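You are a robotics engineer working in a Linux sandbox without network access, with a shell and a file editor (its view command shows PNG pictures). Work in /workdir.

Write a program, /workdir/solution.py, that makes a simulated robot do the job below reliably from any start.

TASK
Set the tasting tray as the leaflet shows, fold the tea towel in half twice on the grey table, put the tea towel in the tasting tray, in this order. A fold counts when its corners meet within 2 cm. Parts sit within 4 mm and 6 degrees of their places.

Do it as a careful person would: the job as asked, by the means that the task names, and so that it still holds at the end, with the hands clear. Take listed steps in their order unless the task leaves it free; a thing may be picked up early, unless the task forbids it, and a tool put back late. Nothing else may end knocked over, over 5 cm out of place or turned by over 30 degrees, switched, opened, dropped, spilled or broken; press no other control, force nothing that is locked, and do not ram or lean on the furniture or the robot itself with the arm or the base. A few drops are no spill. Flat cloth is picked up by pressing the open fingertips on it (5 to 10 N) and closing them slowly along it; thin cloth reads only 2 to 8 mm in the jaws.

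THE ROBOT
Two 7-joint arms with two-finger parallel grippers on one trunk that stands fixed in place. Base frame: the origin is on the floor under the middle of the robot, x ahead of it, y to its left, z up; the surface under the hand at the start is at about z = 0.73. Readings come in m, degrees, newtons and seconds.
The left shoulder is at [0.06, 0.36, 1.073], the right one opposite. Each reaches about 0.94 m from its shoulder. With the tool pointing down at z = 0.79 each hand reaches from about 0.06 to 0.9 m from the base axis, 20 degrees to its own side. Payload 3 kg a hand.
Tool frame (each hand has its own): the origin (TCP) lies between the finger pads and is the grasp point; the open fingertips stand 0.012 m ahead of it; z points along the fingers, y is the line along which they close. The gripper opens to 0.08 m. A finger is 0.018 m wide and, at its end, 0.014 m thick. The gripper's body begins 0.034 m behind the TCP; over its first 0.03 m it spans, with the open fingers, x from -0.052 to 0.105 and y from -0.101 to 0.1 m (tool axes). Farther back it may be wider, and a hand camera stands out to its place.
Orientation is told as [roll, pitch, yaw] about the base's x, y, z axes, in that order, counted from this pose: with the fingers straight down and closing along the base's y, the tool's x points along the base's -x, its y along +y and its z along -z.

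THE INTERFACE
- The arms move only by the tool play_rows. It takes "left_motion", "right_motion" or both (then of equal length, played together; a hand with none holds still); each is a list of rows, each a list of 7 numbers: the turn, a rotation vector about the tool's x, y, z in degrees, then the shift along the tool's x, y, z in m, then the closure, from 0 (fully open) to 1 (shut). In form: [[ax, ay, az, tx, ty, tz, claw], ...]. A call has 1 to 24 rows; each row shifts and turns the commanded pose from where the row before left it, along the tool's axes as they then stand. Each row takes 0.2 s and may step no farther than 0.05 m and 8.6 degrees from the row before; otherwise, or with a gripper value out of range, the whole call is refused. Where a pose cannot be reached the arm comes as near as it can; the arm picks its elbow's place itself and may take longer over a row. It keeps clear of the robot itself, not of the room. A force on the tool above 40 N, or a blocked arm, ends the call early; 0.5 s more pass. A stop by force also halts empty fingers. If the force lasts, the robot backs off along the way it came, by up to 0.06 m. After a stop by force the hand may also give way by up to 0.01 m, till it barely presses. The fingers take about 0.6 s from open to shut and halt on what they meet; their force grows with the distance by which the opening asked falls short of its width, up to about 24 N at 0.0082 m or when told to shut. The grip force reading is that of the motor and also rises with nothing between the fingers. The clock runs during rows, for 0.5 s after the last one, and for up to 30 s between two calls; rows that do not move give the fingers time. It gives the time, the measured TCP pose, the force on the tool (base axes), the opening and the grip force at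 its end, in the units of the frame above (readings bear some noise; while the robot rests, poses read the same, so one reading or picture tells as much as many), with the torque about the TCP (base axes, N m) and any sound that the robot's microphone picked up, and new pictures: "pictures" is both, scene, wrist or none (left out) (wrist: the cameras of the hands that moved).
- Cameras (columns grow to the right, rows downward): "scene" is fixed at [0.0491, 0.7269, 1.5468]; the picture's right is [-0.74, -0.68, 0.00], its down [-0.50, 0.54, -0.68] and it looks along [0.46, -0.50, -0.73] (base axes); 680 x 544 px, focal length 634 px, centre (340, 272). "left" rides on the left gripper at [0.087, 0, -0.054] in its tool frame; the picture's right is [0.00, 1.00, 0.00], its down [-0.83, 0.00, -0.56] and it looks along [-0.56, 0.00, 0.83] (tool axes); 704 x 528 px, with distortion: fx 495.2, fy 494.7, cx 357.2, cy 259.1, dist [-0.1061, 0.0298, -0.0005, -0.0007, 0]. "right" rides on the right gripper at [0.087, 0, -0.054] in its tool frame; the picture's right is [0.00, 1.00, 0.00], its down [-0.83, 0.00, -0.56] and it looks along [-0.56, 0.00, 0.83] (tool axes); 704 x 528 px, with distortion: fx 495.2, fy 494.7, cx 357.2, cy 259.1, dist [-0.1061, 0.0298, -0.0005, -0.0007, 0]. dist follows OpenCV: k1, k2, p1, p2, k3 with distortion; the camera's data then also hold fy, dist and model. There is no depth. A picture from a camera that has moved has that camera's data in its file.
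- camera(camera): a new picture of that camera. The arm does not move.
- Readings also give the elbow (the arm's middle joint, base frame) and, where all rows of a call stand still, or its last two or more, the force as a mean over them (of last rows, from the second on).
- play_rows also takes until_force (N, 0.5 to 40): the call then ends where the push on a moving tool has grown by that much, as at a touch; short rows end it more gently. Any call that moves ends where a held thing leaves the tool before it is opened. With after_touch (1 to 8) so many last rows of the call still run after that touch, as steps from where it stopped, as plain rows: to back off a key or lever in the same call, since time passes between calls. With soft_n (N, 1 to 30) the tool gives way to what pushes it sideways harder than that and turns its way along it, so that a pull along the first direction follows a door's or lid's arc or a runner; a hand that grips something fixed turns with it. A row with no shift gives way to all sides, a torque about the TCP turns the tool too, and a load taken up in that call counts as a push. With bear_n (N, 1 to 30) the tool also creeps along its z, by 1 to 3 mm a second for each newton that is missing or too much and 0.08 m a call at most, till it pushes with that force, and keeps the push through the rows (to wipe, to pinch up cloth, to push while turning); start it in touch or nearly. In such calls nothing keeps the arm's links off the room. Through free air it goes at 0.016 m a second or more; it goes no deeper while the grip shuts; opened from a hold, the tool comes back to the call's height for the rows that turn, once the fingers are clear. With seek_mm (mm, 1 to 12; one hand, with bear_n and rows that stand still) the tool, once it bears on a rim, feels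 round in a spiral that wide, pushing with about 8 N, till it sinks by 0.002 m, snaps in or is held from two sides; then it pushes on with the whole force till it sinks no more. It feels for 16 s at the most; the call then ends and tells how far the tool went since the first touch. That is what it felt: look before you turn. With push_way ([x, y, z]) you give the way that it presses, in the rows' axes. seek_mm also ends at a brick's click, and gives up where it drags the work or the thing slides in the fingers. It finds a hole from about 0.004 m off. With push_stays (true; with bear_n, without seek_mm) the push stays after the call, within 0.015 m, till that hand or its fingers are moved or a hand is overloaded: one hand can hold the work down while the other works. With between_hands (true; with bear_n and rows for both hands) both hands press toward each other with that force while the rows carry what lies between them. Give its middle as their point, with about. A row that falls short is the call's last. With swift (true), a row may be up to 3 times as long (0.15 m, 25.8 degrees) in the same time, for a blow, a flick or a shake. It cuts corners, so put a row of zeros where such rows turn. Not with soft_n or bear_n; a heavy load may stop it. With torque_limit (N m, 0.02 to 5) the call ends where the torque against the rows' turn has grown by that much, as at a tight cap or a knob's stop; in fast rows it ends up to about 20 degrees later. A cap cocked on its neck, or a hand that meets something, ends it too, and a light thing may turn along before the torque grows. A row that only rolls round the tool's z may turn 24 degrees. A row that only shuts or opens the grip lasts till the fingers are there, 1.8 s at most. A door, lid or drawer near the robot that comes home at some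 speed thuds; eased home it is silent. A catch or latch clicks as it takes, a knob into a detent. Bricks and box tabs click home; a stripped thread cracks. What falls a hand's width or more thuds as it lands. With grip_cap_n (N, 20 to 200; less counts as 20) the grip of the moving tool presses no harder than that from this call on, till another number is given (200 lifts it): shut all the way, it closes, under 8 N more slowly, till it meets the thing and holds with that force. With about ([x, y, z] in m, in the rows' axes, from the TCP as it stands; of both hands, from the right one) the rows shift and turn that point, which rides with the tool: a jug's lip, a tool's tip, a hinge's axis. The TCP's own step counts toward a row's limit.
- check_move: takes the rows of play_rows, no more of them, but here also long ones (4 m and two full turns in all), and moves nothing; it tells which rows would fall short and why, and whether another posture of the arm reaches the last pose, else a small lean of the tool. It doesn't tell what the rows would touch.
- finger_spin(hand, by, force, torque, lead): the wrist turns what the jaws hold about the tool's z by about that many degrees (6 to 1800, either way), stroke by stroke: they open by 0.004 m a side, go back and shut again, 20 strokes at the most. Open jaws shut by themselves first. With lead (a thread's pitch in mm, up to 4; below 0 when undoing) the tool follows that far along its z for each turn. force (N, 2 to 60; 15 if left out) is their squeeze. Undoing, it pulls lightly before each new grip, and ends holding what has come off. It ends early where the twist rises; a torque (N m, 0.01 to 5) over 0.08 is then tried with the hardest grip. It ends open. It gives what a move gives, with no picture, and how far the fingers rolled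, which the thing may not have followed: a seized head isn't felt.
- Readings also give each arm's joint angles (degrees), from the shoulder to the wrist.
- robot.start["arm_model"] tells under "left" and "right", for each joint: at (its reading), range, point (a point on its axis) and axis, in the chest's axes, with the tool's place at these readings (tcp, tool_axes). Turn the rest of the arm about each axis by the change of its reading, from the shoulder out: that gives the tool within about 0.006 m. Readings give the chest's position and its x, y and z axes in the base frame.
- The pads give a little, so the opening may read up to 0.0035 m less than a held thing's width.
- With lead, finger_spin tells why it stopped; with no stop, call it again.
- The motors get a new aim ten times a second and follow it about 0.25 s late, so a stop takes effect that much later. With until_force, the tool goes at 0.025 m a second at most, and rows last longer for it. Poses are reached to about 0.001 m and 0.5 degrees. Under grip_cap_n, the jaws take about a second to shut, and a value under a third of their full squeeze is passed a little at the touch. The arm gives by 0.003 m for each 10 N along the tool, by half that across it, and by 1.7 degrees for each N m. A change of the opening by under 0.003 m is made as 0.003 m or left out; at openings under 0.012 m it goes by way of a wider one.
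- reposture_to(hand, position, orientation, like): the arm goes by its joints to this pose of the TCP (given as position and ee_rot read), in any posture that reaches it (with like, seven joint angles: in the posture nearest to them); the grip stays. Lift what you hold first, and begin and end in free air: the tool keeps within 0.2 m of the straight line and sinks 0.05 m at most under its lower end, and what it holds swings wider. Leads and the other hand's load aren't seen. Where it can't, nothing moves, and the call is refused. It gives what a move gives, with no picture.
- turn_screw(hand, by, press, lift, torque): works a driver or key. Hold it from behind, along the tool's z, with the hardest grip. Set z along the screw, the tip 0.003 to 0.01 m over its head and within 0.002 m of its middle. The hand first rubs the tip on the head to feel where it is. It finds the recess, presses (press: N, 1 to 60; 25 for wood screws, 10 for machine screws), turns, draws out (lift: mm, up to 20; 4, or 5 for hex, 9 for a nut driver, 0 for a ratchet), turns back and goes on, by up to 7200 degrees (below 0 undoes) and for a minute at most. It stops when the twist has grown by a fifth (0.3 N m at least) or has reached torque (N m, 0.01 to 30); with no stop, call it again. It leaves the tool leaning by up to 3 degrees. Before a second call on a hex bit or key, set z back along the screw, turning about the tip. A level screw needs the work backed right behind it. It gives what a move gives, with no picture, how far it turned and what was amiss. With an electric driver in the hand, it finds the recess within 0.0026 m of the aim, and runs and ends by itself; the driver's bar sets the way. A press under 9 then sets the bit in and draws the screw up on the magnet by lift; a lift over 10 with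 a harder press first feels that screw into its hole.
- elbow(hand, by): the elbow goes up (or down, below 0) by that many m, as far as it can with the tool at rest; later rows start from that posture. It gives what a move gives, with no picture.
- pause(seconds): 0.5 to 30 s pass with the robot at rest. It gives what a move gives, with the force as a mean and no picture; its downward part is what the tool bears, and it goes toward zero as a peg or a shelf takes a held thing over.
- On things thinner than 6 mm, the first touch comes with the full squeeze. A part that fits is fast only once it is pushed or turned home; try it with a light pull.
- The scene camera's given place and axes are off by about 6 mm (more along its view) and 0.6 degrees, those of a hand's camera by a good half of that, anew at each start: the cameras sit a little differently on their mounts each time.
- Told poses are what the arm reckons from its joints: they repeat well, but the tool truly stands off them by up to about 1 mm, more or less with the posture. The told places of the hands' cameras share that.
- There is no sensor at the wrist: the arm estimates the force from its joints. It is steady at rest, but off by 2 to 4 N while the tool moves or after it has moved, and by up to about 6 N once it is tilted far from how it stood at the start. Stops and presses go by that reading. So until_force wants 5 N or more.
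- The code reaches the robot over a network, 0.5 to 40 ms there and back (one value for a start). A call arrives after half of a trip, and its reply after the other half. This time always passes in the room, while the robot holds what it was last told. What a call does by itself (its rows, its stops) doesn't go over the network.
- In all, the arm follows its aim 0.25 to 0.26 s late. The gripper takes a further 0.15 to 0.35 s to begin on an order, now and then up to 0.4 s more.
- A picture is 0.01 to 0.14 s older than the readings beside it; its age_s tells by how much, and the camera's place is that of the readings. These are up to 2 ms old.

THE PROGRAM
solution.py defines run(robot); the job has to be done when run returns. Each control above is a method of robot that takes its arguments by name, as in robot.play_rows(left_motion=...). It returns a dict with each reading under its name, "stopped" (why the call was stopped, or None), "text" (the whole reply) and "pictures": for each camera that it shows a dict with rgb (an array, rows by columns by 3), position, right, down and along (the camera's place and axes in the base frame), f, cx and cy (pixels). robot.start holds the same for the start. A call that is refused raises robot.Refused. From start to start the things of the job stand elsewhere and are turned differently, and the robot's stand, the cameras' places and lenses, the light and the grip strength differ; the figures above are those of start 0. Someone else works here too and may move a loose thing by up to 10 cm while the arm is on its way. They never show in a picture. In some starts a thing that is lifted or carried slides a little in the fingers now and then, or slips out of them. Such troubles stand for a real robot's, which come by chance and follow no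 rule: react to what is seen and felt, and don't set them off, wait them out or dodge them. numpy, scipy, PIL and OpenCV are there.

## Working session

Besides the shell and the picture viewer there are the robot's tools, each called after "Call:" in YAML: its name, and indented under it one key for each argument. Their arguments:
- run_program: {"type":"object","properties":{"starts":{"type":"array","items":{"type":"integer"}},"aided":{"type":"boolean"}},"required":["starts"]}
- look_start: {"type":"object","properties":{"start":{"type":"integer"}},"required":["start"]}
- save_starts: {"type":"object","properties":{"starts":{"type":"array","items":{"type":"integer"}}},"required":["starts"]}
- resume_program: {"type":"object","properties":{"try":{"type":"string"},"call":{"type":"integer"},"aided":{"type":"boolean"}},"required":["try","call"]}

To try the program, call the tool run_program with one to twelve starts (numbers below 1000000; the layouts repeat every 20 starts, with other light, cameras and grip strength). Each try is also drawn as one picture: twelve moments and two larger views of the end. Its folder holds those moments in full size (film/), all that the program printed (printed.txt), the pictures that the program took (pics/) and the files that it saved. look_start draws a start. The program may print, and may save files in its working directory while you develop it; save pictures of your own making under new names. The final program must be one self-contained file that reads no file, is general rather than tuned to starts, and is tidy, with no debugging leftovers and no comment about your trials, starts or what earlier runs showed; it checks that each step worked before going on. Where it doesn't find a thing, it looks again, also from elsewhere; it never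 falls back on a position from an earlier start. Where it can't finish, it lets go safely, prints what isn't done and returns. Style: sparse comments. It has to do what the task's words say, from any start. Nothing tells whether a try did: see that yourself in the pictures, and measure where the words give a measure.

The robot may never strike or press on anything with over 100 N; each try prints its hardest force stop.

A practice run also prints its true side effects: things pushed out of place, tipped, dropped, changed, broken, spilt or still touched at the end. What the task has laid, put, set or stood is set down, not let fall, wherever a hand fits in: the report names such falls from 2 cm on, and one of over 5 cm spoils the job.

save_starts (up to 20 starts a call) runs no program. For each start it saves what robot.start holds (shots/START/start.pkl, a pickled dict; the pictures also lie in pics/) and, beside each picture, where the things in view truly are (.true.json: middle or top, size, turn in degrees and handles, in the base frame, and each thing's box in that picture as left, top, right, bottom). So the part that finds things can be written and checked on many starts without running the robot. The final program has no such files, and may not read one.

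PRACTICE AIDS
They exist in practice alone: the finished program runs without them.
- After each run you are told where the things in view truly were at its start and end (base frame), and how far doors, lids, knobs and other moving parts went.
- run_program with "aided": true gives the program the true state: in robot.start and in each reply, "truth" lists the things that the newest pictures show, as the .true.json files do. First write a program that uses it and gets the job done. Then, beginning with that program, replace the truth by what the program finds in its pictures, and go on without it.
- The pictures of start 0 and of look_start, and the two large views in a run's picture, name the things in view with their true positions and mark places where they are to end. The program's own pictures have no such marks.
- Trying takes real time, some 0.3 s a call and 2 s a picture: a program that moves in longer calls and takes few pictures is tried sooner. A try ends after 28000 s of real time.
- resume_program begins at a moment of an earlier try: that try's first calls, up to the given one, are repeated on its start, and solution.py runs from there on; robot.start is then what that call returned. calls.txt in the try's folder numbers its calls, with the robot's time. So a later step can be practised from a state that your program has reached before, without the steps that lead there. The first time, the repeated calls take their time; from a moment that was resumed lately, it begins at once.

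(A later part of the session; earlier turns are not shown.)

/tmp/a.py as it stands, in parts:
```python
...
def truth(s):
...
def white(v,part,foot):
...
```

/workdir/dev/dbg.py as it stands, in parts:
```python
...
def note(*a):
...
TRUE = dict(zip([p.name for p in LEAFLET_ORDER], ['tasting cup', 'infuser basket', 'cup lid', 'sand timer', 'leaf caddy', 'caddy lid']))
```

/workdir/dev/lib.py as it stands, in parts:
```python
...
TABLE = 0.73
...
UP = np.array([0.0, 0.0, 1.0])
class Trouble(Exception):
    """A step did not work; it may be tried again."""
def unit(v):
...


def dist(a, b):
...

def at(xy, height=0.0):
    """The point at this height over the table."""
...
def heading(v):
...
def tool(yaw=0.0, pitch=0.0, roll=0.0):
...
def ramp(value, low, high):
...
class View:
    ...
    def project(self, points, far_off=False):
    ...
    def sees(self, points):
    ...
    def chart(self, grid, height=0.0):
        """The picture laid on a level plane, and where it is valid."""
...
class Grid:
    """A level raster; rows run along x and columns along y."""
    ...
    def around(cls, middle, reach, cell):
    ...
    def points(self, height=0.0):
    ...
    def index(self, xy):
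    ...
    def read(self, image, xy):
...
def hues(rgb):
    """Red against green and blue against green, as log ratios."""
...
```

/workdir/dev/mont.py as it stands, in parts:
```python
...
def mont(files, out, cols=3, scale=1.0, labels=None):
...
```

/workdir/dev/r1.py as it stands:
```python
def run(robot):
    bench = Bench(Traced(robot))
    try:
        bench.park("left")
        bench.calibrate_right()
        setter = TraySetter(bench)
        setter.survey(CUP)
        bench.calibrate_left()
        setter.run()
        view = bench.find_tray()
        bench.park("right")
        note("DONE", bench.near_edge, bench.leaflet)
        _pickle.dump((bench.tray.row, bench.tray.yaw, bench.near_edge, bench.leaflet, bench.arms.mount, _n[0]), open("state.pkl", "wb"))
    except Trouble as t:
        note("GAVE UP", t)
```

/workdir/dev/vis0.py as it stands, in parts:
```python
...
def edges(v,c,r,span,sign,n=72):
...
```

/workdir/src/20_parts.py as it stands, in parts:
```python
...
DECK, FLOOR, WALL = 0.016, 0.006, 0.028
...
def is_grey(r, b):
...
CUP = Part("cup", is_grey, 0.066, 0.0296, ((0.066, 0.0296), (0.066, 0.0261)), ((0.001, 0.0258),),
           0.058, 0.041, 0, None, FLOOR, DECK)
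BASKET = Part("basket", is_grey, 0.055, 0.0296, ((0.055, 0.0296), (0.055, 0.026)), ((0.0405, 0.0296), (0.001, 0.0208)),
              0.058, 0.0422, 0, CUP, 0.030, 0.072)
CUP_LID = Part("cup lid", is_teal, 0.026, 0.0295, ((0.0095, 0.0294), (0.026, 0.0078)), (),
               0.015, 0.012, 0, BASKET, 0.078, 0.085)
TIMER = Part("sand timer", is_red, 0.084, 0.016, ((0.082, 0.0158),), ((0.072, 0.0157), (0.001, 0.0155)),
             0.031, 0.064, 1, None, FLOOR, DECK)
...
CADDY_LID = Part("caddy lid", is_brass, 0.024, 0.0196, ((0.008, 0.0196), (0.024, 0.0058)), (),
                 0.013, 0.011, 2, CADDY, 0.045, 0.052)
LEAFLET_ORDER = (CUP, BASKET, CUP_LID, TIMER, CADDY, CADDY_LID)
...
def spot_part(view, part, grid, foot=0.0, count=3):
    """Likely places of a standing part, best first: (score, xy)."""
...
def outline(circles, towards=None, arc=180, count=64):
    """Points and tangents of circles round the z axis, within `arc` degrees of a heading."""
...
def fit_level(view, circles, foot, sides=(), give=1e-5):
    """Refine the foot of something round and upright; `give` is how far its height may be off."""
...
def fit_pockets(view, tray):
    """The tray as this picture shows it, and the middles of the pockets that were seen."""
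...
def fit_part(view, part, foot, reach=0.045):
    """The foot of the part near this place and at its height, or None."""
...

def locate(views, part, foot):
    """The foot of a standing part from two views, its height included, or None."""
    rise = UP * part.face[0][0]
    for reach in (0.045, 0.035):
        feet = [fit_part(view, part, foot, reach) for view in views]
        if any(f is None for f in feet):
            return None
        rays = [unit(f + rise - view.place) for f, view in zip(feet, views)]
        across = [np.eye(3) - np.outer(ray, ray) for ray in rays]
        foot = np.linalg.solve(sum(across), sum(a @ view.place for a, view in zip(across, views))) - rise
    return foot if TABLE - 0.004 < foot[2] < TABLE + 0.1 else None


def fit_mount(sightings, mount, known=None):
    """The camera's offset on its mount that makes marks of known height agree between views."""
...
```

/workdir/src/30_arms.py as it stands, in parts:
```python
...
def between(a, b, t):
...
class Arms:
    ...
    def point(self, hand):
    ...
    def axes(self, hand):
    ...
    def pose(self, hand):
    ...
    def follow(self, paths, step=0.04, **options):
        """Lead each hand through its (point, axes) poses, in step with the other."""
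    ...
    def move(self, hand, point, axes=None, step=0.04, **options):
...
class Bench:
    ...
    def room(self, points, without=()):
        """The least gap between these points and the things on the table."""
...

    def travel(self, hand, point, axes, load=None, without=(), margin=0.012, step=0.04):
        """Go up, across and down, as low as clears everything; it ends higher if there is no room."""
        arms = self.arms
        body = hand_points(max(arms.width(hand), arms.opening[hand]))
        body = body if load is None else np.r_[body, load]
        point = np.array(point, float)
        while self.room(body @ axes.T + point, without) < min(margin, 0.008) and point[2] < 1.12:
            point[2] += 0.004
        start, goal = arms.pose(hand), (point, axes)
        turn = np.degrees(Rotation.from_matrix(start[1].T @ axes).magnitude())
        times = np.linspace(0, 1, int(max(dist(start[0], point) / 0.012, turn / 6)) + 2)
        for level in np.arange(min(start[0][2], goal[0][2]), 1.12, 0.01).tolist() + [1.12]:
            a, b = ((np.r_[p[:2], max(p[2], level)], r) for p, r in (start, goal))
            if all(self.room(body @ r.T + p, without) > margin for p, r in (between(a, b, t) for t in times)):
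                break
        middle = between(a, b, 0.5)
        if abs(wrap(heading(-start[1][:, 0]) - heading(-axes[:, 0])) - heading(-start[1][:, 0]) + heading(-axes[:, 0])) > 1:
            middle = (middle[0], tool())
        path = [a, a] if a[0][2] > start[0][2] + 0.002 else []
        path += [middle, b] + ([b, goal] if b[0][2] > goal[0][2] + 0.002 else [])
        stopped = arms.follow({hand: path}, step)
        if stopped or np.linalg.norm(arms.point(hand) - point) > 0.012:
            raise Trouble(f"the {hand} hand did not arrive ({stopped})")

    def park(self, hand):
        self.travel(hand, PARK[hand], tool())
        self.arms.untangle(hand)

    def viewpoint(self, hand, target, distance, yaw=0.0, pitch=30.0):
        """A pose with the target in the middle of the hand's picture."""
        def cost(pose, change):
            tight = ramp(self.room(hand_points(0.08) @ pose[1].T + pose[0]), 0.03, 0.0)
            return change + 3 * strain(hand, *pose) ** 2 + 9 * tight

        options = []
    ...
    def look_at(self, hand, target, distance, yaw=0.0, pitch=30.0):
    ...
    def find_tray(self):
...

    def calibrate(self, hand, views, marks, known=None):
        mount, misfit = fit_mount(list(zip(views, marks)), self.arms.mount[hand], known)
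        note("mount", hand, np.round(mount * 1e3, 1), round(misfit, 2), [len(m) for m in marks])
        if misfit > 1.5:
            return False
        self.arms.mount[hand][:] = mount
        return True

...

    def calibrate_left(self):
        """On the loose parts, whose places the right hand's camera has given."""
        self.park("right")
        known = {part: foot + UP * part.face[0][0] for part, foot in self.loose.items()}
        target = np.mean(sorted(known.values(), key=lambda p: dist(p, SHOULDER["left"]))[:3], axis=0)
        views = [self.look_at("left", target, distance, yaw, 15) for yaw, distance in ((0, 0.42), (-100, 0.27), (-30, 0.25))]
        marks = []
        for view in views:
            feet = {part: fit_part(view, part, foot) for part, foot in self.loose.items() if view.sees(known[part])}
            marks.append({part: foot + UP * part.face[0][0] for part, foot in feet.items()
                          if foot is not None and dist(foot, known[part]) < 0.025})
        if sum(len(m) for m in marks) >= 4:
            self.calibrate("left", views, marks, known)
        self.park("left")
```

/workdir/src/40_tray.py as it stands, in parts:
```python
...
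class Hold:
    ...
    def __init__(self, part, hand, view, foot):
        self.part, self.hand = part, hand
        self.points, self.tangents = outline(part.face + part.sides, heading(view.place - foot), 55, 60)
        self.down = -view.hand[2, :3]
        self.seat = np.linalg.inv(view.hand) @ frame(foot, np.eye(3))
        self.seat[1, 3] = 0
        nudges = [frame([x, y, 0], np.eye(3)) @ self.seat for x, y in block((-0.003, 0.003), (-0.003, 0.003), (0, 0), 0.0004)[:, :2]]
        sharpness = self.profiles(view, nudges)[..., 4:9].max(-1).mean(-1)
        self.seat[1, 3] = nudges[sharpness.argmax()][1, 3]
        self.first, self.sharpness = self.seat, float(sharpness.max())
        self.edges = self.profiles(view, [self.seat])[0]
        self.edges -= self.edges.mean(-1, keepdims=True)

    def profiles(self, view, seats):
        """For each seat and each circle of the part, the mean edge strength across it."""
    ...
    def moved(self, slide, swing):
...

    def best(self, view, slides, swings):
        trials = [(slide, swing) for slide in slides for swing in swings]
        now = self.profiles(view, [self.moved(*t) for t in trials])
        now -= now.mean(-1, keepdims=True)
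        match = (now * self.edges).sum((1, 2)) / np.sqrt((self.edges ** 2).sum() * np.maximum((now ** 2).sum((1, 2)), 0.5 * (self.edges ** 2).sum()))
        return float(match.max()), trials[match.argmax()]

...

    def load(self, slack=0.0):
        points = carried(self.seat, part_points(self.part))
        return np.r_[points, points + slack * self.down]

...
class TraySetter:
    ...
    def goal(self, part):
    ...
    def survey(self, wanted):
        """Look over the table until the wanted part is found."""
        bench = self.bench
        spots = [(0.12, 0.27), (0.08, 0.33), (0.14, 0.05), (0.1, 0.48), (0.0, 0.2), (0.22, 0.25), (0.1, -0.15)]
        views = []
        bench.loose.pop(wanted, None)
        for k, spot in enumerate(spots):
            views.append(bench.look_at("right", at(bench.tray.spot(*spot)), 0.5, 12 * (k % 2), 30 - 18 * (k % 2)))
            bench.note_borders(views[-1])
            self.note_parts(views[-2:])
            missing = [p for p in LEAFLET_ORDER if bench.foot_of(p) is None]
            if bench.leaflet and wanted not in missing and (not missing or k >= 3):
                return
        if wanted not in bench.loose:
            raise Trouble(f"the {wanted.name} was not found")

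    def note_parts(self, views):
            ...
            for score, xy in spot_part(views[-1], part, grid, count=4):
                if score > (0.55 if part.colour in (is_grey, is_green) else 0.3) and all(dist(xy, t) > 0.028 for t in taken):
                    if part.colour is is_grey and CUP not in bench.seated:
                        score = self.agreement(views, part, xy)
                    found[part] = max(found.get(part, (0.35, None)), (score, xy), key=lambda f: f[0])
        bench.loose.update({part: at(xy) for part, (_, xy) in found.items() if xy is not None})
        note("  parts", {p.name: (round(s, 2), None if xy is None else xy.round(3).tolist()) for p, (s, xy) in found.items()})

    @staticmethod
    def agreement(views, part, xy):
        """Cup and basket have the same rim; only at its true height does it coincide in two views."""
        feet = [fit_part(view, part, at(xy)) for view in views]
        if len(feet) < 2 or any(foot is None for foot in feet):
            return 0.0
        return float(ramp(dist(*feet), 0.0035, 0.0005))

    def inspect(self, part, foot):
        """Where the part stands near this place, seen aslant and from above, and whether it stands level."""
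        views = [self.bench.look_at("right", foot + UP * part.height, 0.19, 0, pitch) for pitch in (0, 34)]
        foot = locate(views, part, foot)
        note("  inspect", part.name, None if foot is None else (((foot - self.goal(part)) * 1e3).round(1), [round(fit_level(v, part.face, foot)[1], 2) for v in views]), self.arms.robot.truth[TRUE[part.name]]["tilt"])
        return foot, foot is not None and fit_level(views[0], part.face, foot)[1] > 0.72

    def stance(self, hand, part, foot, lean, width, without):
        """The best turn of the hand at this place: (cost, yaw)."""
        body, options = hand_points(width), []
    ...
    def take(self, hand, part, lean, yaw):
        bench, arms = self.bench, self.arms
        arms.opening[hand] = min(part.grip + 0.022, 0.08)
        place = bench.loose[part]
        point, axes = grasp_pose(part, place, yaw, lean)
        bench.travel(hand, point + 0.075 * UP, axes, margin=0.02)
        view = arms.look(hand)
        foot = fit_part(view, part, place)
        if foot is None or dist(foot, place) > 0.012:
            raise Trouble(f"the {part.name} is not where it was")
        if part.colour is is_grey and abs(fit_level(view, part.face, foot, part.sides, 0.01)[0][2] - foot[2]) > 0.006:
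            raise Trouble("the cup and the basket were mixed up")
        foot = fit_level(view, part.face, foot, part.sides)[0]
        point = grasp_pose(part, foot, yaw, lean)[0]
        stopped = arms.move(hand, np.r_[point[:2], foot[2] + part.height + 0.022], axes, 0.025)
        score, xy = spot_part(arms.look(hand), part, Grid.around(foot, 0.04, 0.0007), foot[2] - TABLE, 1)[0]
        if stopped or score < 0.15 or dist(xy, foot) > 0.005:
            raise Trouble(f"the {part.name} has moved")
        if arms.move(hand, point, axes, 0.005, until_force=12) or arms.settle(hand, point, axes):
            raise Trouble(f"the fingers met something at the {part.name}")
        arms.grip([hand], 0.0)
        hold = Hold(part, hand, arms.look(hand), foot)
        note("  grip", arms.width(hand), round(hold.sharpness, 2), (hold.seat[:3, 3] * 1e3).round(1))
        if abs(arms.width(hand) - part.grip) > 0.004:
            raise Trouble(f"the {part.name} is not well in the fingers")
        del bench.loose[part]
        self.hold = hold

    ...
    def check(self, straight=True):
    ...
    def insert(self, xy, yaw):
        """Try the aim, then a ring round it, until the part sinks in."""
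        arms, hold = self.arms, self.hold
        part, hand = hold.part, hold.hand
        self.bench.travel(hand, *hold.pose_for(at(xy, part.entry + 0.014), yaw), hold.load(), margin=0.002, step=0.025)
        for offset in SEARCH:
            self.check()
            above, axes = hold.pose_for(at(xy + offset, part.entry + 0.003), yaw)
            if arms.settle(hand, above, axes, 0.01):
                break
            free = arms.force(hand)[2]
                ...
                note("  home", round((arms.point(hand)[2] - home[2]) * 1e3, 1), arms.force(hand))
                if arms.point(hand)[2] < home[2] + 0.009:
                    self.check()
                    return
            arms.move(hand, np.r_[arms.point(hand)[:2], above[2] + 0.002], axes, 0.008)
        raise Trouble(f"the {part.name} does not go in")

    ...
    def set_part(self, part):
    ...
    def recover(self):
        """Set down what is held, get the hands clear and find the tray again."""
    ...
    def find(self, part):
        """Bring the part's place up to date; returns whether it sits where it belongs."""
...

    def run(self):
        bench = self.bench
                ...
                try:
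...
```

View /workdir/view/a.png

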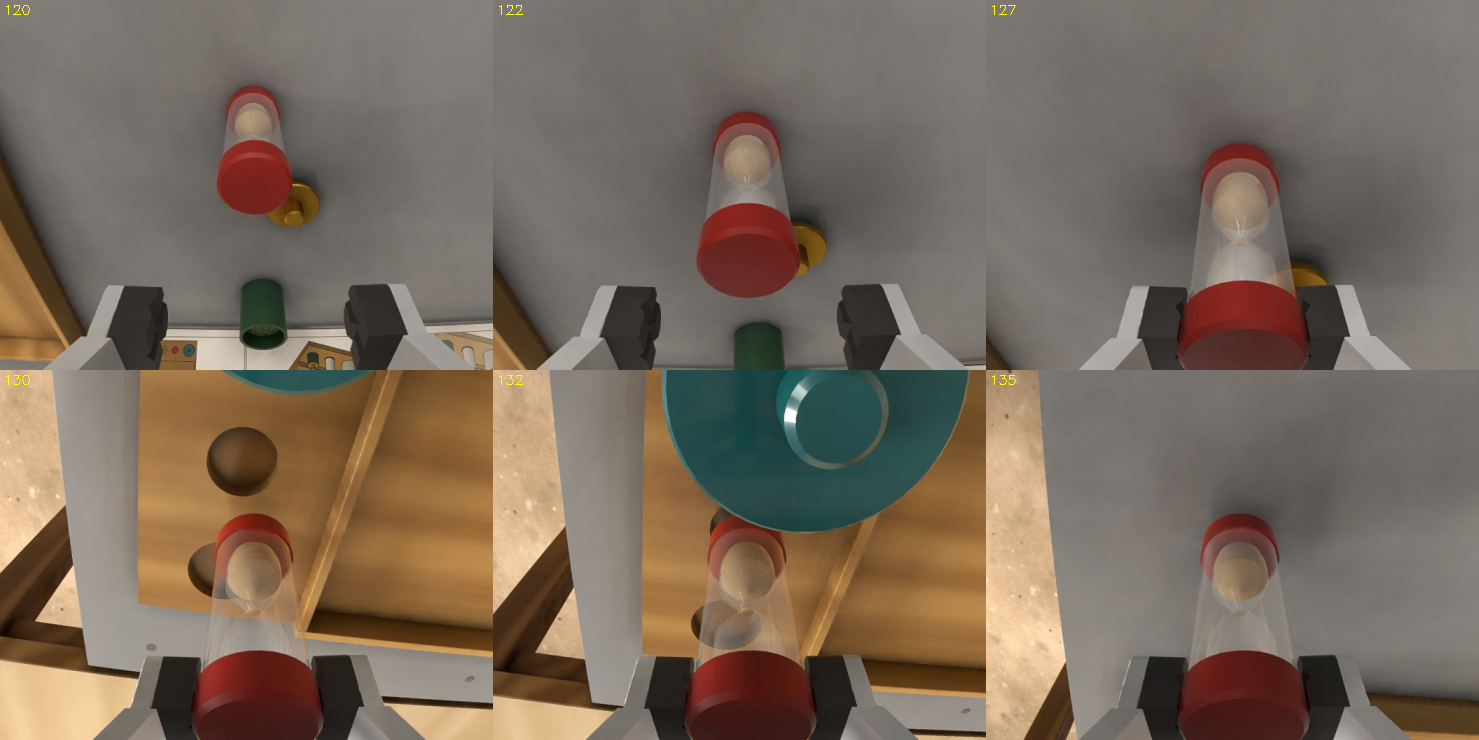

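```bash
cd /workdir; python3 - <<'E'
import re
def sub(f,a,b,n=1):
    s=open(f).read(); assert s.count(a)>=1,(f,a); open(f,'w').write(s.replace(a,b) if n==0 else s.replace(a,b,n))
def cut(f,a,b,new):
    s=open(f).read(); i=s.index(a); j=s.index(b,i); open(f,'w').write(s[:i]+new+s[j:])
T='src/40_tray.py'; A='src/30_arms.py'; P='src/20_parts.py'
cut(T,'    def best(self, view, slides, swings):','    def load(self','''    def best(self, view, slides, swings, circles):
        trials = [(slide, swing) for slide in slides for swing in swings]
        now, then = self.profiles(view, [self.moved(*t) for t in trials])[:, :circles], self.edges[:circles]
        now -= now.mean(-1, keepdims=True)
        power = (then ** 2).sum()
        match = (now * then).sum((1, 2)) / np.sqrt(power * np.maximum((now ** 2).sum((1, 2)), 0.5 * power))
        return float(match.max()), trials[match.argmax()]

    def update(self, view):
        """Follow a slide by the upper circles, as the foot may be hidden; returns whether the part hangs straight."""
        upper = sum(height > 0.005 for height, _ in self.part.face + self.part.sides)
        still = self.best(view, self.slide + np.array([-0.0003, 0, 0.0003]), [0], upper)[0]
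        slid, (slide, _) = self.best(view, np.arange(-0.01, 0.02, 0.0003), [0], upper)
        note("   hold", round(still, 2), round(slid, 2), round(slide * 1e3, 1))
        if max(still, slid) < 0.6:
            swung, motion = self.best(view, np.arange(-0.003, 0.012, 0.0006), np.arange(-30, 30.1, 1.2), None)
            note("   swung", round(swung, 2), round(motion[0] * 1e3, 1), round(motion[1], 1))
            if swung > 0.8:
                self.seat = self.moved(*motion)
                return abs(motion[1]) < 3
        if slid > still + 0.15:
            self.slide = slide
        self.seat = self.moved(self.slide, 0)
        return max(still, slid) > 0.4

''')
sub(T,"self.first, self.sharpness = self.seat, float(sharpness.max())","self.first, self.slide = self.seat, 0.0")
sub(T,"round(hold.sharpness, 2), ","")
sub(T,'''                if arms.point(hand)[2] < home[2] + 0.009:
                    self.check()
                    return
            arms.move(hand, np.r_[arms.point(hand)[:2], above[2] + 0.002], axes, 0.008)''','''                slide = hold.slide
                self.check(straight=False)
                if arms.point(hand)[2] - (hold.slide - slide) < home[2] + min(0.009, part.entry - part.seat - 0.002):
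                    return
            arms.move(hand, np.r_[arms.point(hand)[:2], above[2] + 0.002], axes, 0.008)''')
sub(T,"            self.note_parts(views[-2:])","            self.note_parts(views)")
cut(T,'    @staticmethod\n    def agreement','    def inspect','''    @staticmethod
    def agreement(views, part, xy):
        """Cup and basket have the same rim. It coincides between views only at its true height, and the cup's is white."""
        feet = [(view, fit_part(view, part, at(xy))) for view in views if view.sees(at(xy, part.height))]
        feet = [(view, foot) for view, foot in feet if foot is not None and dist(foot, xy) < 0.02]
        if len(feet) < 2 or (min(whiteness(view, part, foot) for view, foot in feet) > 0.27) != (part is CUP):
            return 0.0
        return float(ramp(np.median([dist(foot, xy) for _, foot in feet[:-1]]), 0.006, 0.001))

''')
sub(T,'''        if part.colour is is_grey and abs(fit_level(view, part.face, foot, part.sides, 0.01)[0][2] - foot[2]) > 0.006:
            raise Trouble("the cup and the basket were mixed up")''','''        if part is CUP and whiteness(view, part, foot) < 0.2:
            raise Trouble("this is not the cup")''')
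cut(T,'    def run(self):','\n\n\n\n','''    def recheck(self):
        """Whatever no longer shows in its place counts as loose again."""
        bench = self.bench
        view = bench.find_tray()
        for part in (CUP_LID, TIMER, CADDY_LID):
            foot = fit_part(view, part, self.goal(part))
            if foot is None or dist(foot, self.goal(part)) > 0.005:
                bench.seated.remove(part)
                bench.loose[part] = self.goal(part)

    def run(self):
        bench = self.bench
        for rechecks in range(3):
            for part in LEAFLET_ORDER:
                for _ in range(8):
                    try:
                        if part in bench.seated:
                            break
                        if self.find(part):
                            del bench.loose[part]
                            bench.seated.append(part)
                        else:
                            self.set_part(part)
                    except Trouble as trouble:
                        note("TROUBLE", trouble, self.arms.robot.truth.get(TRUE[part.name]))
                        self.recover()
                if part not in bench.seated:
                    raise Trouble(f"the {part.name} could not be set")
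            if rechecks < 2:
                self.recheck()
            if not bench.loose:
                return''')
sub(P,'def locate(views','''def whiteness(view, part, foot):
    """How much lighter the part's rim is than the grey round it, as a log ratio."""
    grid = Grid.around(foot, 0.07, 0.001)
    rgb, valid = view.chart(grid, foot[2] - TABLE + part.height)
    light, r = np.log(rgb.mean(2) + 4), np.linalg.norm(grid.points()[..., :2] - foot[:2], axis=2)
    table = (r > 0.036) & valid & (is_grey(*hues(rgb)) > 0.5)
    return np.median(light[np.abs(r - 0.0278) < 0.001]) - np.median(light[table]) if table.any() else 1.0


def locate(views''')
cut(A,'    def calibrate(self','    def calibrate_left','''    def calibrate(self, hand, views, marks_in, known=None):
        """Fit the camera's offset on its mount; marks_in(view) names points of known height."""
        mount = self.arms.mount[hand]
        counts = {}
        for depth in (0.0, -0.005, 0.005, -0.01, 0.01):
            mount[:] = [0, 0, depth, 0, 0, 0]
            counts[depth] = sum(len(marks_in(view)) for view in views)
            if counts[depth] >= 2.5 * len(views):
                break
        mount[2] = max(counts, key=counts.get)
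        for _ in range(2):
            marks = [marks_in(view) for view in views]
            if sum(len(m) > 1 for m in marks) < len(views) - 1:
                return False
            fitted, misfit = fit_mount(list(zip(views, marks)), mount, known)
            note("mount", hand, np.round(fitted * 1e3, 1), round(misfit, 2), [len(m) for m in marks], counts)
            if misfit > 1.5:
                return False
            mount[:] = fitted
        return True

    def calibrate_right(self):
        """On the tray's pockets."""
        for _ in range(3):
            views = [self.find_tray()]
            views += [self.look_at("right", at(self.tray.row, DECK), distance, yaw, 15)
                      for yaw, distance in ((75, 0.24), (-75, 0.24), (0, 0.2))]
            if self.calibrate("right", views, lambda view: fit_pockets(view, self.tray)[1]):
                self.tray = fit_pockets(views[-1], self.tray)[0] or self.tray
                return
        raise Trouble("the views of the tray do not agree")

''')
cut(A,'        marks = []\n        for view in views:','        self.park("left")\n\n','''
        def marks_in(view):
            feet = {part: fit_part(view, part, foot) for part, foot in self.loose.items() if view.sees(known[part])}
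            return {part: foot + UP * part.face[0][0] for part, foot in feet.items()
                    if foot is not None and dist(foot, known[part]) < 0.025}

        self.calibrate("left", views, marks_in, known)
''')
cut(A,'        start, goal = arms.pose(hand), (point, axes)','        stopped = arms.follow({hand: path}','''        start, goal = arms.pose(hand), (point, axes)
        detours = [0.0] if load is None or dist(start[0], point) < 0.1 else [0.0, 0.05, -0.05, 0.1, -0.1]
        sideways = np.cross(UP, unit((point - start[0]) * [1, 1, 0]))
        headings = [heading(-r[:, 0]) for r in (start[1], axes)]
        long_way = abs(headings[0] - headings[1]) > 180

        def route(level, detour):
            a, b = ((np.r_[p[:2], max(p[2], level)], r) for p, r in (start, goal))
            if long_way:
                return [a, ((a[0] + b[0]) / 2, tool()), b]
            return [a] + [(p + detour * sideways, r) for p, r in (between(a, b, t) for t in (0.3, 0.8))] + [b]

        def clear(poses):
            for a, b in zip(poses, poses[1:]):
                turn = np.degrees(Rotation.from_matrix(a[1].T @ b[1]).magnitude())
                for t in np.linspace(0, 1, int(max(dist(a[0], b[0]) / 0.012, turn / 6)) + 2):
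                    p, r = between(a, b, t)
                    if self.room(body @ r.T + p, without) <= margin or (load is not None and not self.over_table(p)):
                        return False
            return True

        routes = (route(level, d) for level in np.arange(min(start[0][2], point[2]), 1.12, 0.01) for d in detours)
        path = next(filter(clear, routes), route(1.12, 0.0))
        path = ([path[0]] * 2 if path[0][0][2] > start[0][2] + 0.002 else []) + path[1:]
        path += [path[-1], goal] if path[-1][0][2] > point[2] + 0.002 else []
''')
sub(A,'    def travel(self','''    def over_table(self, point):
        return point[0] > self.tray.row[0] - 0.07

    def travel(self''')
E
./mk dev/dbg.py dev/r1.py; sed -n '/def travel/,/def park/p' src/30_arms.py
```

```text
    def travel(self, hand, point, axes, load=None, without=(), margin=0.012, step=0.04):
        """Go up, across and down, as low as clears everything; it ends higher if there is no room."""
        arms = self.arms
        body = hand_points(max(arms.width(hand), arms.opening[hand]))
        body = body if load is None else np.r_[body, load]
        point = np.array(point, float)
        while self.room(body @ axes.T + point, without) < min(margin, 0.008) and point[2] < 1.12:
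            point[2] += 0.004
        start, goal = arms.pose(hand), (point, axes)
        turn = np.degrees(Rotation.from_matrix(start[1].T @ axes).magnitude())
        times = np.linspace(0, 1, int(max(dist(start[0], point) / 0.012, turn / 6)) + 2)
        for level in np.arange(min(start[0][2], goal[0][2]), 1.12, 0.01).tolist() + [1.12]:
            a, b = ((np.r_[p[:2], max(p[2], level)], r) for p, r in (start, goal))
            if all(self.room(body @ r.T + p, without) > margin for p, r in (between(a, b, t) for t in times)):
                break
        middle = between(a, b, 0.5)
        if abs(wrap(heading(-start[1][:, 0]) - heading(-axes[:, 0])) - heading(-start[1][:, 0]) + heading(-axes[:, 0])) > 1:
            middle = (middle[0], tool())
        path = [a, a] if a[0][2] > start[0][2] + 0.002 else []
        path += [middle, b] + ([b, goal] if b[0][2] > goal[0][2] + 0.002 else [])
        stopped = arms.follow({hand: path}, step)
        if stopped or np.linalg.norm(arms.point(hand) - point) > 0.012:
            raise Trouble(f"the {hand} hand did not arrive ({stopped})")

    def park(self, hand):Traceback (most recent call last):
  File "<stdin>", line 57, in <module>
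  File "<stdin>", line 5, in cut
ValueError: substring not found
```

```bash
cd /workdir; cat > dev/ed.py <<'E'
def sub(f,a,b):
    s=open(f).read(); assert s.count(a)>=1,(f,a); open(f,'w').write(s.replace(a,b,1))
def cut(f,a,b,new):
    s=open(f).read(); i=s.index(a); j=len(s) if b is None else s.index(b,i); open(f,'w').write(s[:i]+new+s[j:])
H='/workdir/src/00_head.py'; V='/workdir/src/10_view.py'; T='/workdir/src/40_tray.py'; A='/workdir/src/30_arms.py'; P='/workdir/src/20_parts.py'
C='/workdir/src/50_cloth.py'; W='/workdir/src/60_towel.py'
E
python3 - <<'E'
import sys; sys.path.insert(0,'dev')
from ed import *
cut(T,'    def run(self):',None,'''    def recheck(self):
        """Whatever no longer shows in its place counts as loose again."""
        bench = self.bench
        view = bench.find_tray()
        for part in (CUP_LID, TIMER, CADDY_LID):
            foot = fit_part(view, part, self.goal(part))
            if foot is None or dist(foot, self.goal(part)) > 0.005:
                bench.seated.remove(part)
                bench.loose[part] = self.goal(part)

    def run(self):
        bench = self.bench
        for rechecks in range(3):
            for part in LEAFLET_ORDER:
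                for _ in range(8):
                    try:
                        if part in bench.seated:
                            break
                        if self.find(part):
                            del bench.loose[part]
                            bench.seated.append(part)
                        else:
                            self.set_part(part)
                    except Trouble as trouble:
                        note("TROUBLE", trouble, self.arms.robot.truth.get(TRUE[part.name]))
                        self.recover()
                if part not in bench.seated:
                    raise Trouble(f"the {part.name} could not be set")
            if rechecks < 2:
                self.recheck()
            if not bench.loose:
                return


''')
sub(P,'def locate(views','''def whiteness(view, part, foot):
    """How much lighter the part's rim is than the grey round it, as a log ratio."""
    grid = Grid.around(foot, 0.07, 0.001)
    rgb, valid = view.chart(grid, foot[2] - TABLE + part.height)
    light, r = np.log(rgb.mean(2) + 4), np.linalg.norm(grid.points()[..., :2] - foot[:2], axis=2)
    table = (r > 0.036) & valid & (is_grey(*hues(rgb)) > 0.5)
    return np.median(light[np.abs(r - 0.0278) < 0.001]) - np.median(light[table]) if table.any() else 1.0


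def locate(views''')
cut(A,'    def calibrate(self','    def calibrate_left','''    def calibrate(self, hand, views, marks_in, known=None):
        """Fit the camera's offset on its mount; marks_in(view) names points of known height."""
        mount = self.arms.mount[hand]
        counts = {}
        for depth in (0.0, -0.005, 0.005, -0.01, 0.01):
            mount[:] = [0, 0, depth, 0, 0, 0]
            counts[depth] = sum(len(marks_in(view)) for view in views)
            if counts[depth] >= 2.5 * len(views):
                break
        mount[2] = max(counts, key=counts.get)
        for _ in range(2):
            marks = [marks_in(view) for view in views]
            if sum(len(m) > 1 for m in marks) < len(views) - 1:
                return False
            fitted, misfit = fit_mount(list(zip(views, marks)), mount, known)
            note("mount", hand, np.round(fitted * 1e3, 1), round(misfit, 2), [len(m) for m in marks], counts)
            if misfit > 1.5:
                return False
            mount[:] = fitted
        return True

    def calibrate_right(self):
        """On the tray's pockets."""
        for _ in range(3):
            views = [self.find_tray()]
            views += [self.look_at("right", at(self.tray.row, DECK), distance, yaw, 15)
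                      for yaw, distance in ((75, 0.24), (-75, 0.24), (0, 0.2))]
            if self.calibrate("right", views, lambda view: fit_pockets(view, self.tray)[1]):
                self.tray = fit_pockets(views[-1], self.tray)[0] or self.tray
                return
        raise Trouble("the views of the tray do not agree")

''')
cut(A,'        marks = []\n        for view in views:','        self.park("left")\n\n','''
        def marks_in(view):
            feet = {part: fit_part(view, part, foot) for part, foot in self.loose.items() if view.sees(known[part])}
            return {part: foot + UP * part.face[0][0] for part, foot in feet.items()
                    if foot is not None and dist(foot, known[part]) < 0.025}

        self.calibrate("left", views, marks_in, known)
''')
cut(A,'        start, goal = arms.pose(hand), (point, axes)','        stopped = arms.follow({hand: path}','''        start, goal = arms.pose(hand), (point, axes)
        detours = [0.0] if load is None or dist(start[0], point) < 0.1 else [0.0, 0.05, 0.1]
        sideways = np.cross(UP, unit((point - start[0]) * [1, 1, 0])) * np.sign(start[0][1] - point[1])
        long_way = abs(heading(-start[1][:, 0]) - heading(-axes[:, 0])) > 180

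        def route(level, detour):
            a, b = ((np.r_[p[:2], max(p[2], level)], r) for p, r in (start, goal))
            if long_way:
                return [a, ((a[0] + b[0]) / 2, tool()), b]
            return [a] + [(p + detour * sideways, r) for p, r in (between(a, b, t) for t in (0.3, 0.8)) if detour] + [b]

        def clear(poses):
            for a, b in zip(poses, poses[1:]):
                turn = np.degrees(Rotation.from_matrix(a[1].T @ b[1]).magnitude())
                for t in np.linspace(0, 1, int(max(dist(a[0], b[0]) / 0.012, turn / 6)) + 2):
                    p, r = between(a, b, t)
                    if self.room(body @ r.T + p, without) <= margin:
                        return False
            return True

        routes = (route(level, d) for level in np.arange(min(start[0][2], point[2]), 1.12, 0.01) for d in detours)
        path = next(filter(clear, routes), route(1.12, 0.0))
        path = ([path[0]] * 2 if path[0][0][2] > start[0][2] + 0.002 else []) + path[1:]
        path += [path[-1], goal] if path[-1][0][2] > point[2] + 0.002 else []
''')
E
./mk dev/dbg.py dev/r1.py; git init -q . 2>/dev/null; printf 'runs\nshots\nview\npics\nstart0\n__pycache__\n' > .gitignore; git add -A >/dev/null; git -c user.name=a -c user.email=a@b commit -qm tray; python3 -c "
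import numpy as np
print(np.cross([0,0,1],[0,-1,0])*np.sign(1))"
```

```text
[1 0 0]bash: git: command not found
bash: git: command not found
```

Call:
run_program:
  starts: [0,2,7,14,15,17]
  aided: true

```text
start 0: the program ran to its end; ended at 237 s after 208 calls; force stops 0; side effects: none; picture: runs/011_start0/film.png
truly, at the start (base frame, m): tasting cup middle [0.674, 0.085, 0.763], turned 1.0 degrees; infuser basket middle [0.557, -0.083, 0.757], turned -113.0 degrees; cup lid middle [0.757, -0.098, 0.743], turned 113.0 degrees; sand timer middle [0.636, -0.038, 0.772], turned -11.0 degrees; leaf caddy middle [0.549, 0.002, 0.753], turned -152.0 degrees; caddy lid middle [0.564, 0.078, 0.742], turned -95.0 degrees; tea towel middle [0.613, 0.258, 0.751], its own corners [[0.491, 0.207, 0.733], [0.583, 0.197, 0.731], [0.695, 0.37, 0.733], [0.676, 0.229, 0.745]], 19% lying open; grey table top [0.73, 0.065, 0.73], turned -90.0 degrees; tasting tray top [0.693, -0.265, 0.736], turned -90.0 degrees; tasting tray middle [0.645, -0.265, 0.744], turned -90.0 degrees; tasting tray leaflet middle [0.913, 0.095, 0.863], turned -90.0 degrees
truly, at the end (base frame, m): tasting cup middle [0.508, -0.198, 0.769], turned -9.0 degrees; infuser basket middle [0.508, -0.197, 0.787], turned -93.0 degrees; cup lid middle [0.509, -0.197, 0.821], turned 113.0 degrees; sand timer middle [0.507, -0.273, 0.778], turned 69.0 degrees; leaf caddy middle [0.508, -0.336, 0.759], turned 138.0 degrees; caddy lid middle [0.508, -0.337, 0.787], turned -26.0 degrees; tea towel middle [0.613, 0.258, 0.751], its own corners [[0.491, 0.207, 0.733], [0.583, 0.197, 0.731], [0.695, 0.37, 0.733], [0.676, 0.229, 0.745]], 19% lying open; grey table top [0.73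, 0.065, 0.73], turned -90.0 degrees; tasting tray top [0.693, -0.265, 0.736], turned -90.0 degrees; tasting tray middle [0.645, -0.265, 0.744], turned -90.0 degrees

start 2: the program ran to its end; ended at 237 s after 197 calls; force stops 0; side effects: none; picture: runs/011_start2/film.png
truly, at the start (base frame, m): tasting cup middle [0.591, -0.124, 0.763], turned 106.0 degrees; infuser basket middle [0.585, -0.244, 0.757], turned -173.0 degrees; cup lid middle [0.668, -0.221, 0.743], turned -82.0 degrees; sand timer middle [0.457, -0.152, 0.772], turned -125.0 degrees; leaf caddy middle [0.452, -0.245, 0.753], turned 80.0 degrees; caddy lid middle [0.496, -0.057, 0.742], turned 42.0 degrees; tea towel middle [0.597, 0.173, 0.752], its own corners [[0.471, 0.181, 0.732], [0.557, 0.123, 0.731], [0.762, 0.204, 0.731], [0.654, 0.121, 0.766]], 19% lying open; grey table top [0.68, -0.085, 0.73], turned -90.0 degrees; tasting tray top [0.643, -0.415, 0.736], turned -90.0 degrees; tasting tray middle [0.595, -0.415, 0.744], turned -90.0 degrees; tasting tray leaflet middle [0.867, -0.07, 0.863], turned -86.0 degrees
truly, at the end (base frame, m): tasting cup middle [0.458, -0.349, 0.769], turned 104.0 degrees; infuser basket middle [0.457, -0.348, 0.787], turned -132.0 degrees; cup lid middle [0.458, -0.348, 0.821], turned -82.0 degrees; sand timer middle [0.457, -0.422, 0.778], turned 155.0 degrees; leaf caddy middle [0.457, -0.486, 0.759], turned -10.0 degrees; caddy lid middle [0.457, -0.486, 0.787], turned 109.0 degrees; tea towel middle [0.597, 0.173, 0.752], its own corners [[0.471, 0.181, 0.732], [0.557, 0.123, 0.731], [0.762, 0.204, 0.731], [0.654, 0.121, 0.766]], 19% lying open; grey table top [0.68, -0.085, 0.73], turned -90.0 degrees; tasting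 tray top [0.643, -0.415, 0.736], turned -90.0 degrees; tasting tray middle [0.595, -0.415, 0.744], turned -90.0 degrees

start 7: the program ran to its end; ended at 234 s after 191 calls; force stops 0; side effects: none; picture: runs/011_start7/film.png
truly, at the start (base frame, m): tasting cup middle [0.652, 0.071, 0.763], turned -155.0 degrees; infuser basket middle [0.528, -0.158, 0.757], turned -99.0 degrees; cup lid middle [0.454, -0.009, 0.743], turned 141.0 degrees; sand timer middle [0.658, -0.029, 0.772], turned -18.0 degrees; leaf caddy middle [0.556, -0.088, 0.753], turned 94.0 degrees; caddy lid middle [0.665, -0.146, 0.742], turned -150.0 degrees; tea towel middle [0.546, 0.192, 0.752], its own corners [[0.418, 0.19, 0.731], [0.496, 0.143, 0.731], [0.676, 0.262, 0.731], [0.61, 0.242, 0.731]], 18% lying open; grey table top [0.63, 0.015, 0.73], turned -90.0 degrees; tasting tray top [0.593, -0.315, 0.736], turned -90.0 degrees; tasting tray middle [0.545, -0.315, 0.744], turned -90.0 degrees; tasting tray leaflet middle [0.824, 0.077, 0.863], turned -90.0 degrees
truly, at the end (base frame, m): tasting cup middle [0.408, -0.248, 0.769], turned -115.0 degrees; infuser basket middle [0.409, -0.247, 0.787], turned -39.0 degrees; cup lid middle [0.409, -0.247, 0.821], turned 141.0 degrees; sand timer middle [0.408, -0.322, 0.778], turned -98.0 degrees; leaf caddy middle [0.407, -0.386, 0.759], turned 44.0 degrees; caddy lid middle [0.407, -0.387, 0.787], turned -80.0 degrees; tea towel middle [0.546, 0.192, 0.752], its own corners [[0.418, 0.19, 0.731], [0.496, 0.143, 0.731], [0.676, 0.262, 0.731], [0.61, 0.242, 0.731]], 18% lying open; grey table top [0.63, 0.015, 0.73], turned -90.0 degrees; tasting tray top [0.593, -0.315, 0.736], turned -90.0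 degrees; tasting tray middle [0.545, -0.315, 0.744], turned -90.0 degrees

start 14: the program ran to its end; ended at 434 s after 344 calls; force stops 0; side effects: none; picture: runs/011_start14/film.png
truly, at the start (base frame, m): tasting cup middle [0.709, -0.282, 0.763], turned 54.0 degrees; infuser basket middle [0.587, -0.263, 0.757], turned -38.0 degrees; cup lid middle [0.404, -0.162, 0.743], turned 170.0 degrees; sand timer middle [0.666, -0.077, 0.772], turned 179.0 degrees; leaf caddy middle [0.633, -0.156, 0.753], turned -10.0 degrees; caddy lid middle [0.547, -0.182, 0.742], turned 72.0 degrees; tea towel middle [0.591, 0.152, 0.748], its own corners [[0.467, 0.139, 0.732], [0.549, 0.105, 0.731], [0.717, 0.232, 0.731], [0.628, 0.174, 0.763]], 20% lying open; grey table top [0.68, -0.135, 0.73], turned -90.0 degrees; tasting tray top [0.643, -0.465, 0.736], turned -90.0 degrees; tasting tray middle [0.595, -0.465, 0.744], turned -90.0 degrees; tasting tray leaflet middle [0.882, -0.124, 0.863], turned -90.0 degrees
truly, at the end (base frame, m): tasting cup middle [0.455, -0.401, 0.769], turned 53.0 degrees; infuser basket middle [0.456, -0.401, 0.787], turned -38.0 degrees; cup lid middle [0.456, -0.264, 0.743], turned 88.0 degrees; sand timer middle [0.666, -0.077, 0.772], turned 179.0 degrees; leaf caddy middle [0.633, -0.156, 0.753], turned -10.0 degrees; caddy lid middle [0.547, -0.182, 0.742], turned 72.0 degrees; tea towel middle [0.591, 0.152, 0.748], its own corners [[0.467, 0.139, 0.732], [0.549, 0.105, 0.731], [0.717, 0.232, 0.731], [0.628, 0.174, 0.763]], 20% lying open; grey table top [0.68, -0.135, 0.73], turned -90.0 degrees; tasting tray top [0.642, -0.465, 0.736], turned -90.0 degrees; tasting tray middle [0.594, -0.466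, 0.744], turned -90.0 degrees

start 15: the program ran to its end; ended at 229 s after 199 calls; force stops 0; side effects: none; picture: runs/011_start15/film.png
truly, at the start (base frame, m): tasting cup middle [0.544, -0.229, 0.763], turned 165.0 degrees; infuser basket middle [0.71, -0.243, 0.757], turned 91.0 degrees; cup lid middle [0.582, -0.136, 0.743], turned 103.0 degrees; sand timer middle [0.508, -0.152, 0.772], turned -153.0 degrees; leaf caddy middle [0.642, -0.265, 0.753], turned -81.0 degrees; caddy lid middle [0.679, -0.055, 0.742], turned 0.0 degrees; tea towel middle [0.654, 0.114, 0.751], its own corners [[0.528, 0.102, 0.731], [0.632, 0.069, 0.731], [0.788, 0.165, 0.767], [0.716, 0.074, 0.758]], 19% lying open; grey table top [0.73, -0.085, 0.73], turned -90.0 degrees; tasting tray top [0.693, -0.415, 0.736], turned -90.0 degrees; tasting tray middle [0.645, -0.415, 0.744], turned -90.0 degrees
truly, at the end (base frame, m): tasting cup middle [0.508, -0.349, 0.769], turned -175.0 degrees; infuser basket middle [0.509, -0.35, 0.787], turned 52.0 degrees; cup lid middle [0.51, -0.35, 0.821], turned 133.0 degrees; sand timer middle [0.507, -0.423, 0.778], turned 128.0 degrees; leaf caddy middle [0.508, -0.487, 0.759], turned -128.0 degrees; caddy lid middle [0.509, -0.486, 0.787], turned 71.0 degrees; tea towel middle [0.654, 0.114, 0.751], its own corners [[0.528, 0.102, 0.731], [0.632, 0.069, 0.731], [0.788, 0.165, 0.767], [0.716, 0.074, 0.758]], 19% lying open; grey table top [0.73, -0.085, 0.73], turned -90.0 degrees; tasting tray top [0.693, -0.415, 0.736], turned -90.0 degrees; tasting tray middle [0.645, -0.415, 0.744], turned -90.0 degrees

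start 17: the program ran to its end; ended at 237 s after 197 calls; force stops 0; side effects: none; picture: runs/011_start17/film.png
truly, at the start (base frame, m): tasting cup middle [0.728, -0.27, 0.763], turned 113.0 degrees; infuser basket middle [0.469, -0.266, 0.757], turned -10.0 degrees; cup lid middle [0.725, -0.087, 0.743], turned -25.0 degrees; sand timer middle [0.573, -0.185, 0.772], turned -70.0 degrees; leaf caddy middle [0.747, -0.176, 0.753], turned 86.0 degrees; caddy lid middle [0.641, -0.157, 0.742], turned 106.0 degrees; tea towel middle [0.658, 0.12, 0.751], its own corners [[0.522, 0.078, 0.731], [0.619, 0.044, 0.731], [0.758, 0.236, 0.731], [0.691, 0.115, 0.773]], 19% lying open; grey table top [0.73, -0.135, 0.73], turned -90.0 degrees; tasting tray top [0.693, -0.465, 0.736], turned -90.0 degrees; tasting tray middle [0.645, -0.465, 0.744], turned -90.0 degrees
truly, at the end (base frame, m): tasting cup middle [0.508, -0.398, 0.769], turned 113.0 degrees; infuser basket middle [0.508, -0.399, 0.787], turned -10.0 degrees; cup lid middle [0.508, -0.398, 0.821], turned 5.0 degrees; sand timer middle [0.509, -0.472, 0.778], turned -150.0 degrees; leaf caddy middle [0.509, -0.538, 0.759], turned 136.0 degrees; caddy lid middle [0.509, -0.538, 0.787], turned 173.0 degrees; tea towel middle [0.658, 0.12, 0.751], its own corners [[0.522, 0.078, 0.731], [0.619, 0.044, 0.731], [0.758, 0.236, 0.731], [0.691, 0.115, 0.773]], 19% lying open; grey table top [0.73, -0.135, 0.73], turned -90.0 degrees; tasting tray top [0.693, -0.465, 0.736], turned -90.0 degrees; tasting tray middle [0.645, -0.465, 0.744], turned -90.0 degrees
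```

```bash
cd /workdir; mkdir -p bak; cp -r src bak/src_011; grep -v "parts\|mount" runs/011_start14/log.txt | cut -c1-190 | sed -n 14,40p; grep -h TROUBLE runs/011_start{0,2,7,15,17}/log.txt | cut -c1-100
```

```text
  95   91 #65   sight [-0.1 -1.5]
  96   92 #67    hold 1.0 0.97 -0.1
  99   95 #71   probe [0. 0.] 2.6 [3.2 2.3 1.8]
 101   97 #72   home -0.7 [ 1.6  1.4 -0.4]
 102   97 #73    hold 1.0 0.97 -0.1
 106  102 #79   inspect cup None 0
 141  132 #93 TROUBLE the cup was not found {'name': 'tasting cup', 'centre': [0.455, -0.401, 0.769], 'size': [0.059, 0.058, 0.066], 'yaw': 53.0, 'tilt': 0, 'foot_top_z': [0.736, 0.802]}
 144  137 #96 tray 0.65 Tray(row=array([ 0.45405133, -0.46918863]), yaw=2.0)
 173  164 #110   inspect cup (array([2.5, 1.3, 0.9]), [0.78, 0.76]) 0
 176  166 #112  plan basket 0.0 0 0 0
 184  175 #120   grip 0.058 [-0.3 -1.  54.3]
 189  179 #123    hold 0.99 0.97 -0.1
 189  179 #123   sight [2.1 0.7]
 190  180 #125    hold 0.98 0.95 -0.1
 193  182 #127   probe [0. 0.] 3.7 [ 0.3  0.5 -0.3]
 195  185 #129   home 2.1 [-0.8  1.4  1.5]
 196  185 #130    hold 0.81 0.83 -0.1
 201  190 #136   inspect basket (array([1. , 0.7, 0.5]), [0.9, 0.65]) 0
 207  195 #140  plan cup lid 0.0 0 0 0
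 214  203 #148   grip 0.0149 [-0.4 -1.  24.5]
 218  207 #151    hold 0.9 0.9 -0.1
 218  207 #151 TROUBLE the place for the cup lid was not seen {'name': 'cup lid', 'centre': [0.51, -0.401, 0.846], 'size': [0.059, 0.059, 0.026], 'yaw': 170.0, 'tilt': 0, 'foot_top_z': [0.83
 221  211 #154    hold 0.9 0.9 -0.1
 230  222 #163 tray 0.93 Tray(row=array([ 0.45515097, -0.46644232]), yaw=0.0)
 234  225 #165  plan cup lid 0.13 0 -40 0
 240  234 #173   grip 0.0151 [ 0.4 -1.  24.3]
 244  238 #176    hold 0.87 0.88 -0.1
  59   53 #27 TROUBLE the cup is not where it was {'name': 'tasting cup', 'centre': [0.65, -0.14, 0.
 161  162 #137 TROUBLE the caddy has moved {'name': 'leaf caddy', 'centre': [0.633, -0.21, 0.753], '
```

```bash
cd /workdir; grep "mount" runs/011_start14/log.txt; grep "TROUBLE\|inspect\|sight" runs/011_start14/log.txt | cut -c1-100 | tail -n 12; python3 - <<'E'
import sys; sys.path.insert(0,'/workdir/dev')
from load import *
np.set_printoptions(precision=4)
S,log=load('011_start14')
ks=[77,79,134,136,151]
ims=[]
for k,part in zip(ks,(CUP,CUP,BASKET,BASKET,BASKET)):
    v=S[k].view(); im=v.rgb[...,::-1].astype(np.uint8).copy()
    goal=at((.4555,-.401),part.seat)
    sc=spot_part(v,part,Grid.around(goal,.045,.0007),part.seat,1)[0]
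    f,sh=fit_level(v,part.face,np.r_[sc[1],goal[2]])
    print(k,sc,f,sh, [round(fit_level(v,part.face,f+UP*d)[1],2) for d in (-.004,-.002,.002,.004)])
    for p in v.project(outline(part.face,count=24)[0]+f): cv2.circle(im,tuple(np.round(p).astype(int)),1,(0,0,255),-1)
    ims.append(im)
mont(ims,'/workdir/view/a.png',3,0.7,[str(k) for k in ks])
E
```

```text
  16   14 #9 mount right [-5.8  1.5  1.7 -0.5  0.9  0.6] 0.32 [3, 3, 2, 2] {0.0: 10}
  17   14 #9 mount right [-5.   1.7  3.4  1.1 -2.1 -2.8] 0.37 [3, 3, 3, 2] {0.0: 10}
  49   42 #22 mount left [ 3.9  3.5 -2.2  2.3  1.3 -4.6] 0.3 [6, 5, 4] {0.0: 15}
  49   42 #22 mount left [ 3.9  3.2 -2.4  1.6  1.6 -4.9] 0.23 [6, 5, 4] {0.0: 15}
 141  132 #93 TROUBLE the cup was not found {'name': 'tasting cup', 'centre': [0.455, -0.401, 0.769]
 173  164 #110   inspect cup (array([2.5, 1.3, 0.9]), [0.78, 0.76]) 0
 189  179 #123   sight [2.1 0.7]
 201  190 #136   inspect basket (array([1. , 0.7, 0.5]), [0.9, 0.65]) 0
 218  207 #151 TROUBLE the place for the cup lid was not seen {'name': 'cup lid', 'centre': [0.51, -
 244  238 #176 TROUBLE the place for the cup lid was not seen {'name': 'cup lid', 'centre': [0.51, -
 269  268 #203 TROUBLE the place for the cup lid was not seen {'name': 'cup lid', 'centre': [0.511, 
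 292  299 #228 TROUBLE the place for the cup lid was not seen {'name': 'cup lid', 'centre': [0.511, 
 316  331 #255 TROUBLE the place for the cup lid was not seen {'name': 'cup lid', 'centre': [0.51, -
 339  361 #281 TROUBLE the place for the cup lid was not seen {'name': 'cup lid', 'centre': [0.511, 
 364  390 #307 TROUBLE the place for the cup lid was not seen {'name': 'cup lid', 'centre': [0.509, 
 386  419 #332 TROUBLE the place for the cup lid was not seen {'name': 'cup lid', 'centre': [0.509, 
77 (0.7270826697349548, array([ 0.4546, -0.4026])) [ 0.4542 -0.4023  0.736 ] 0.5763888888888888 [0.52, 0.51, 0.94, 0.93]
79 (0.9150776863098145, array([ 0.4539, -0.4026])) [ 0.454  -0.4024  0.736 ] 0.4930555555555556 [0.65, 0.58, 1.0, 1.0]
134 (0.8051118850708008, array([ 0.4553, -0.4019])) [ 0.455 -0.402  0.76 ] 0.7222222222222222 [0.6, 0.51, 0.99, 0.99]
136 (0.8798927664756775, array([ 0.4553, -0.4019])) [ 0.4546 -0.4019  0.76  ] 0.6111111111111112 [0.59, 0.6, 0.99, 1.0]
151 (0.5129313468933105, array([ 0.4553, -0.4026])) [ 0.4554 -0.4027  0.76  ] 0.42857142857142855 [0.39, 0.44, 0.64, 0.26]
```

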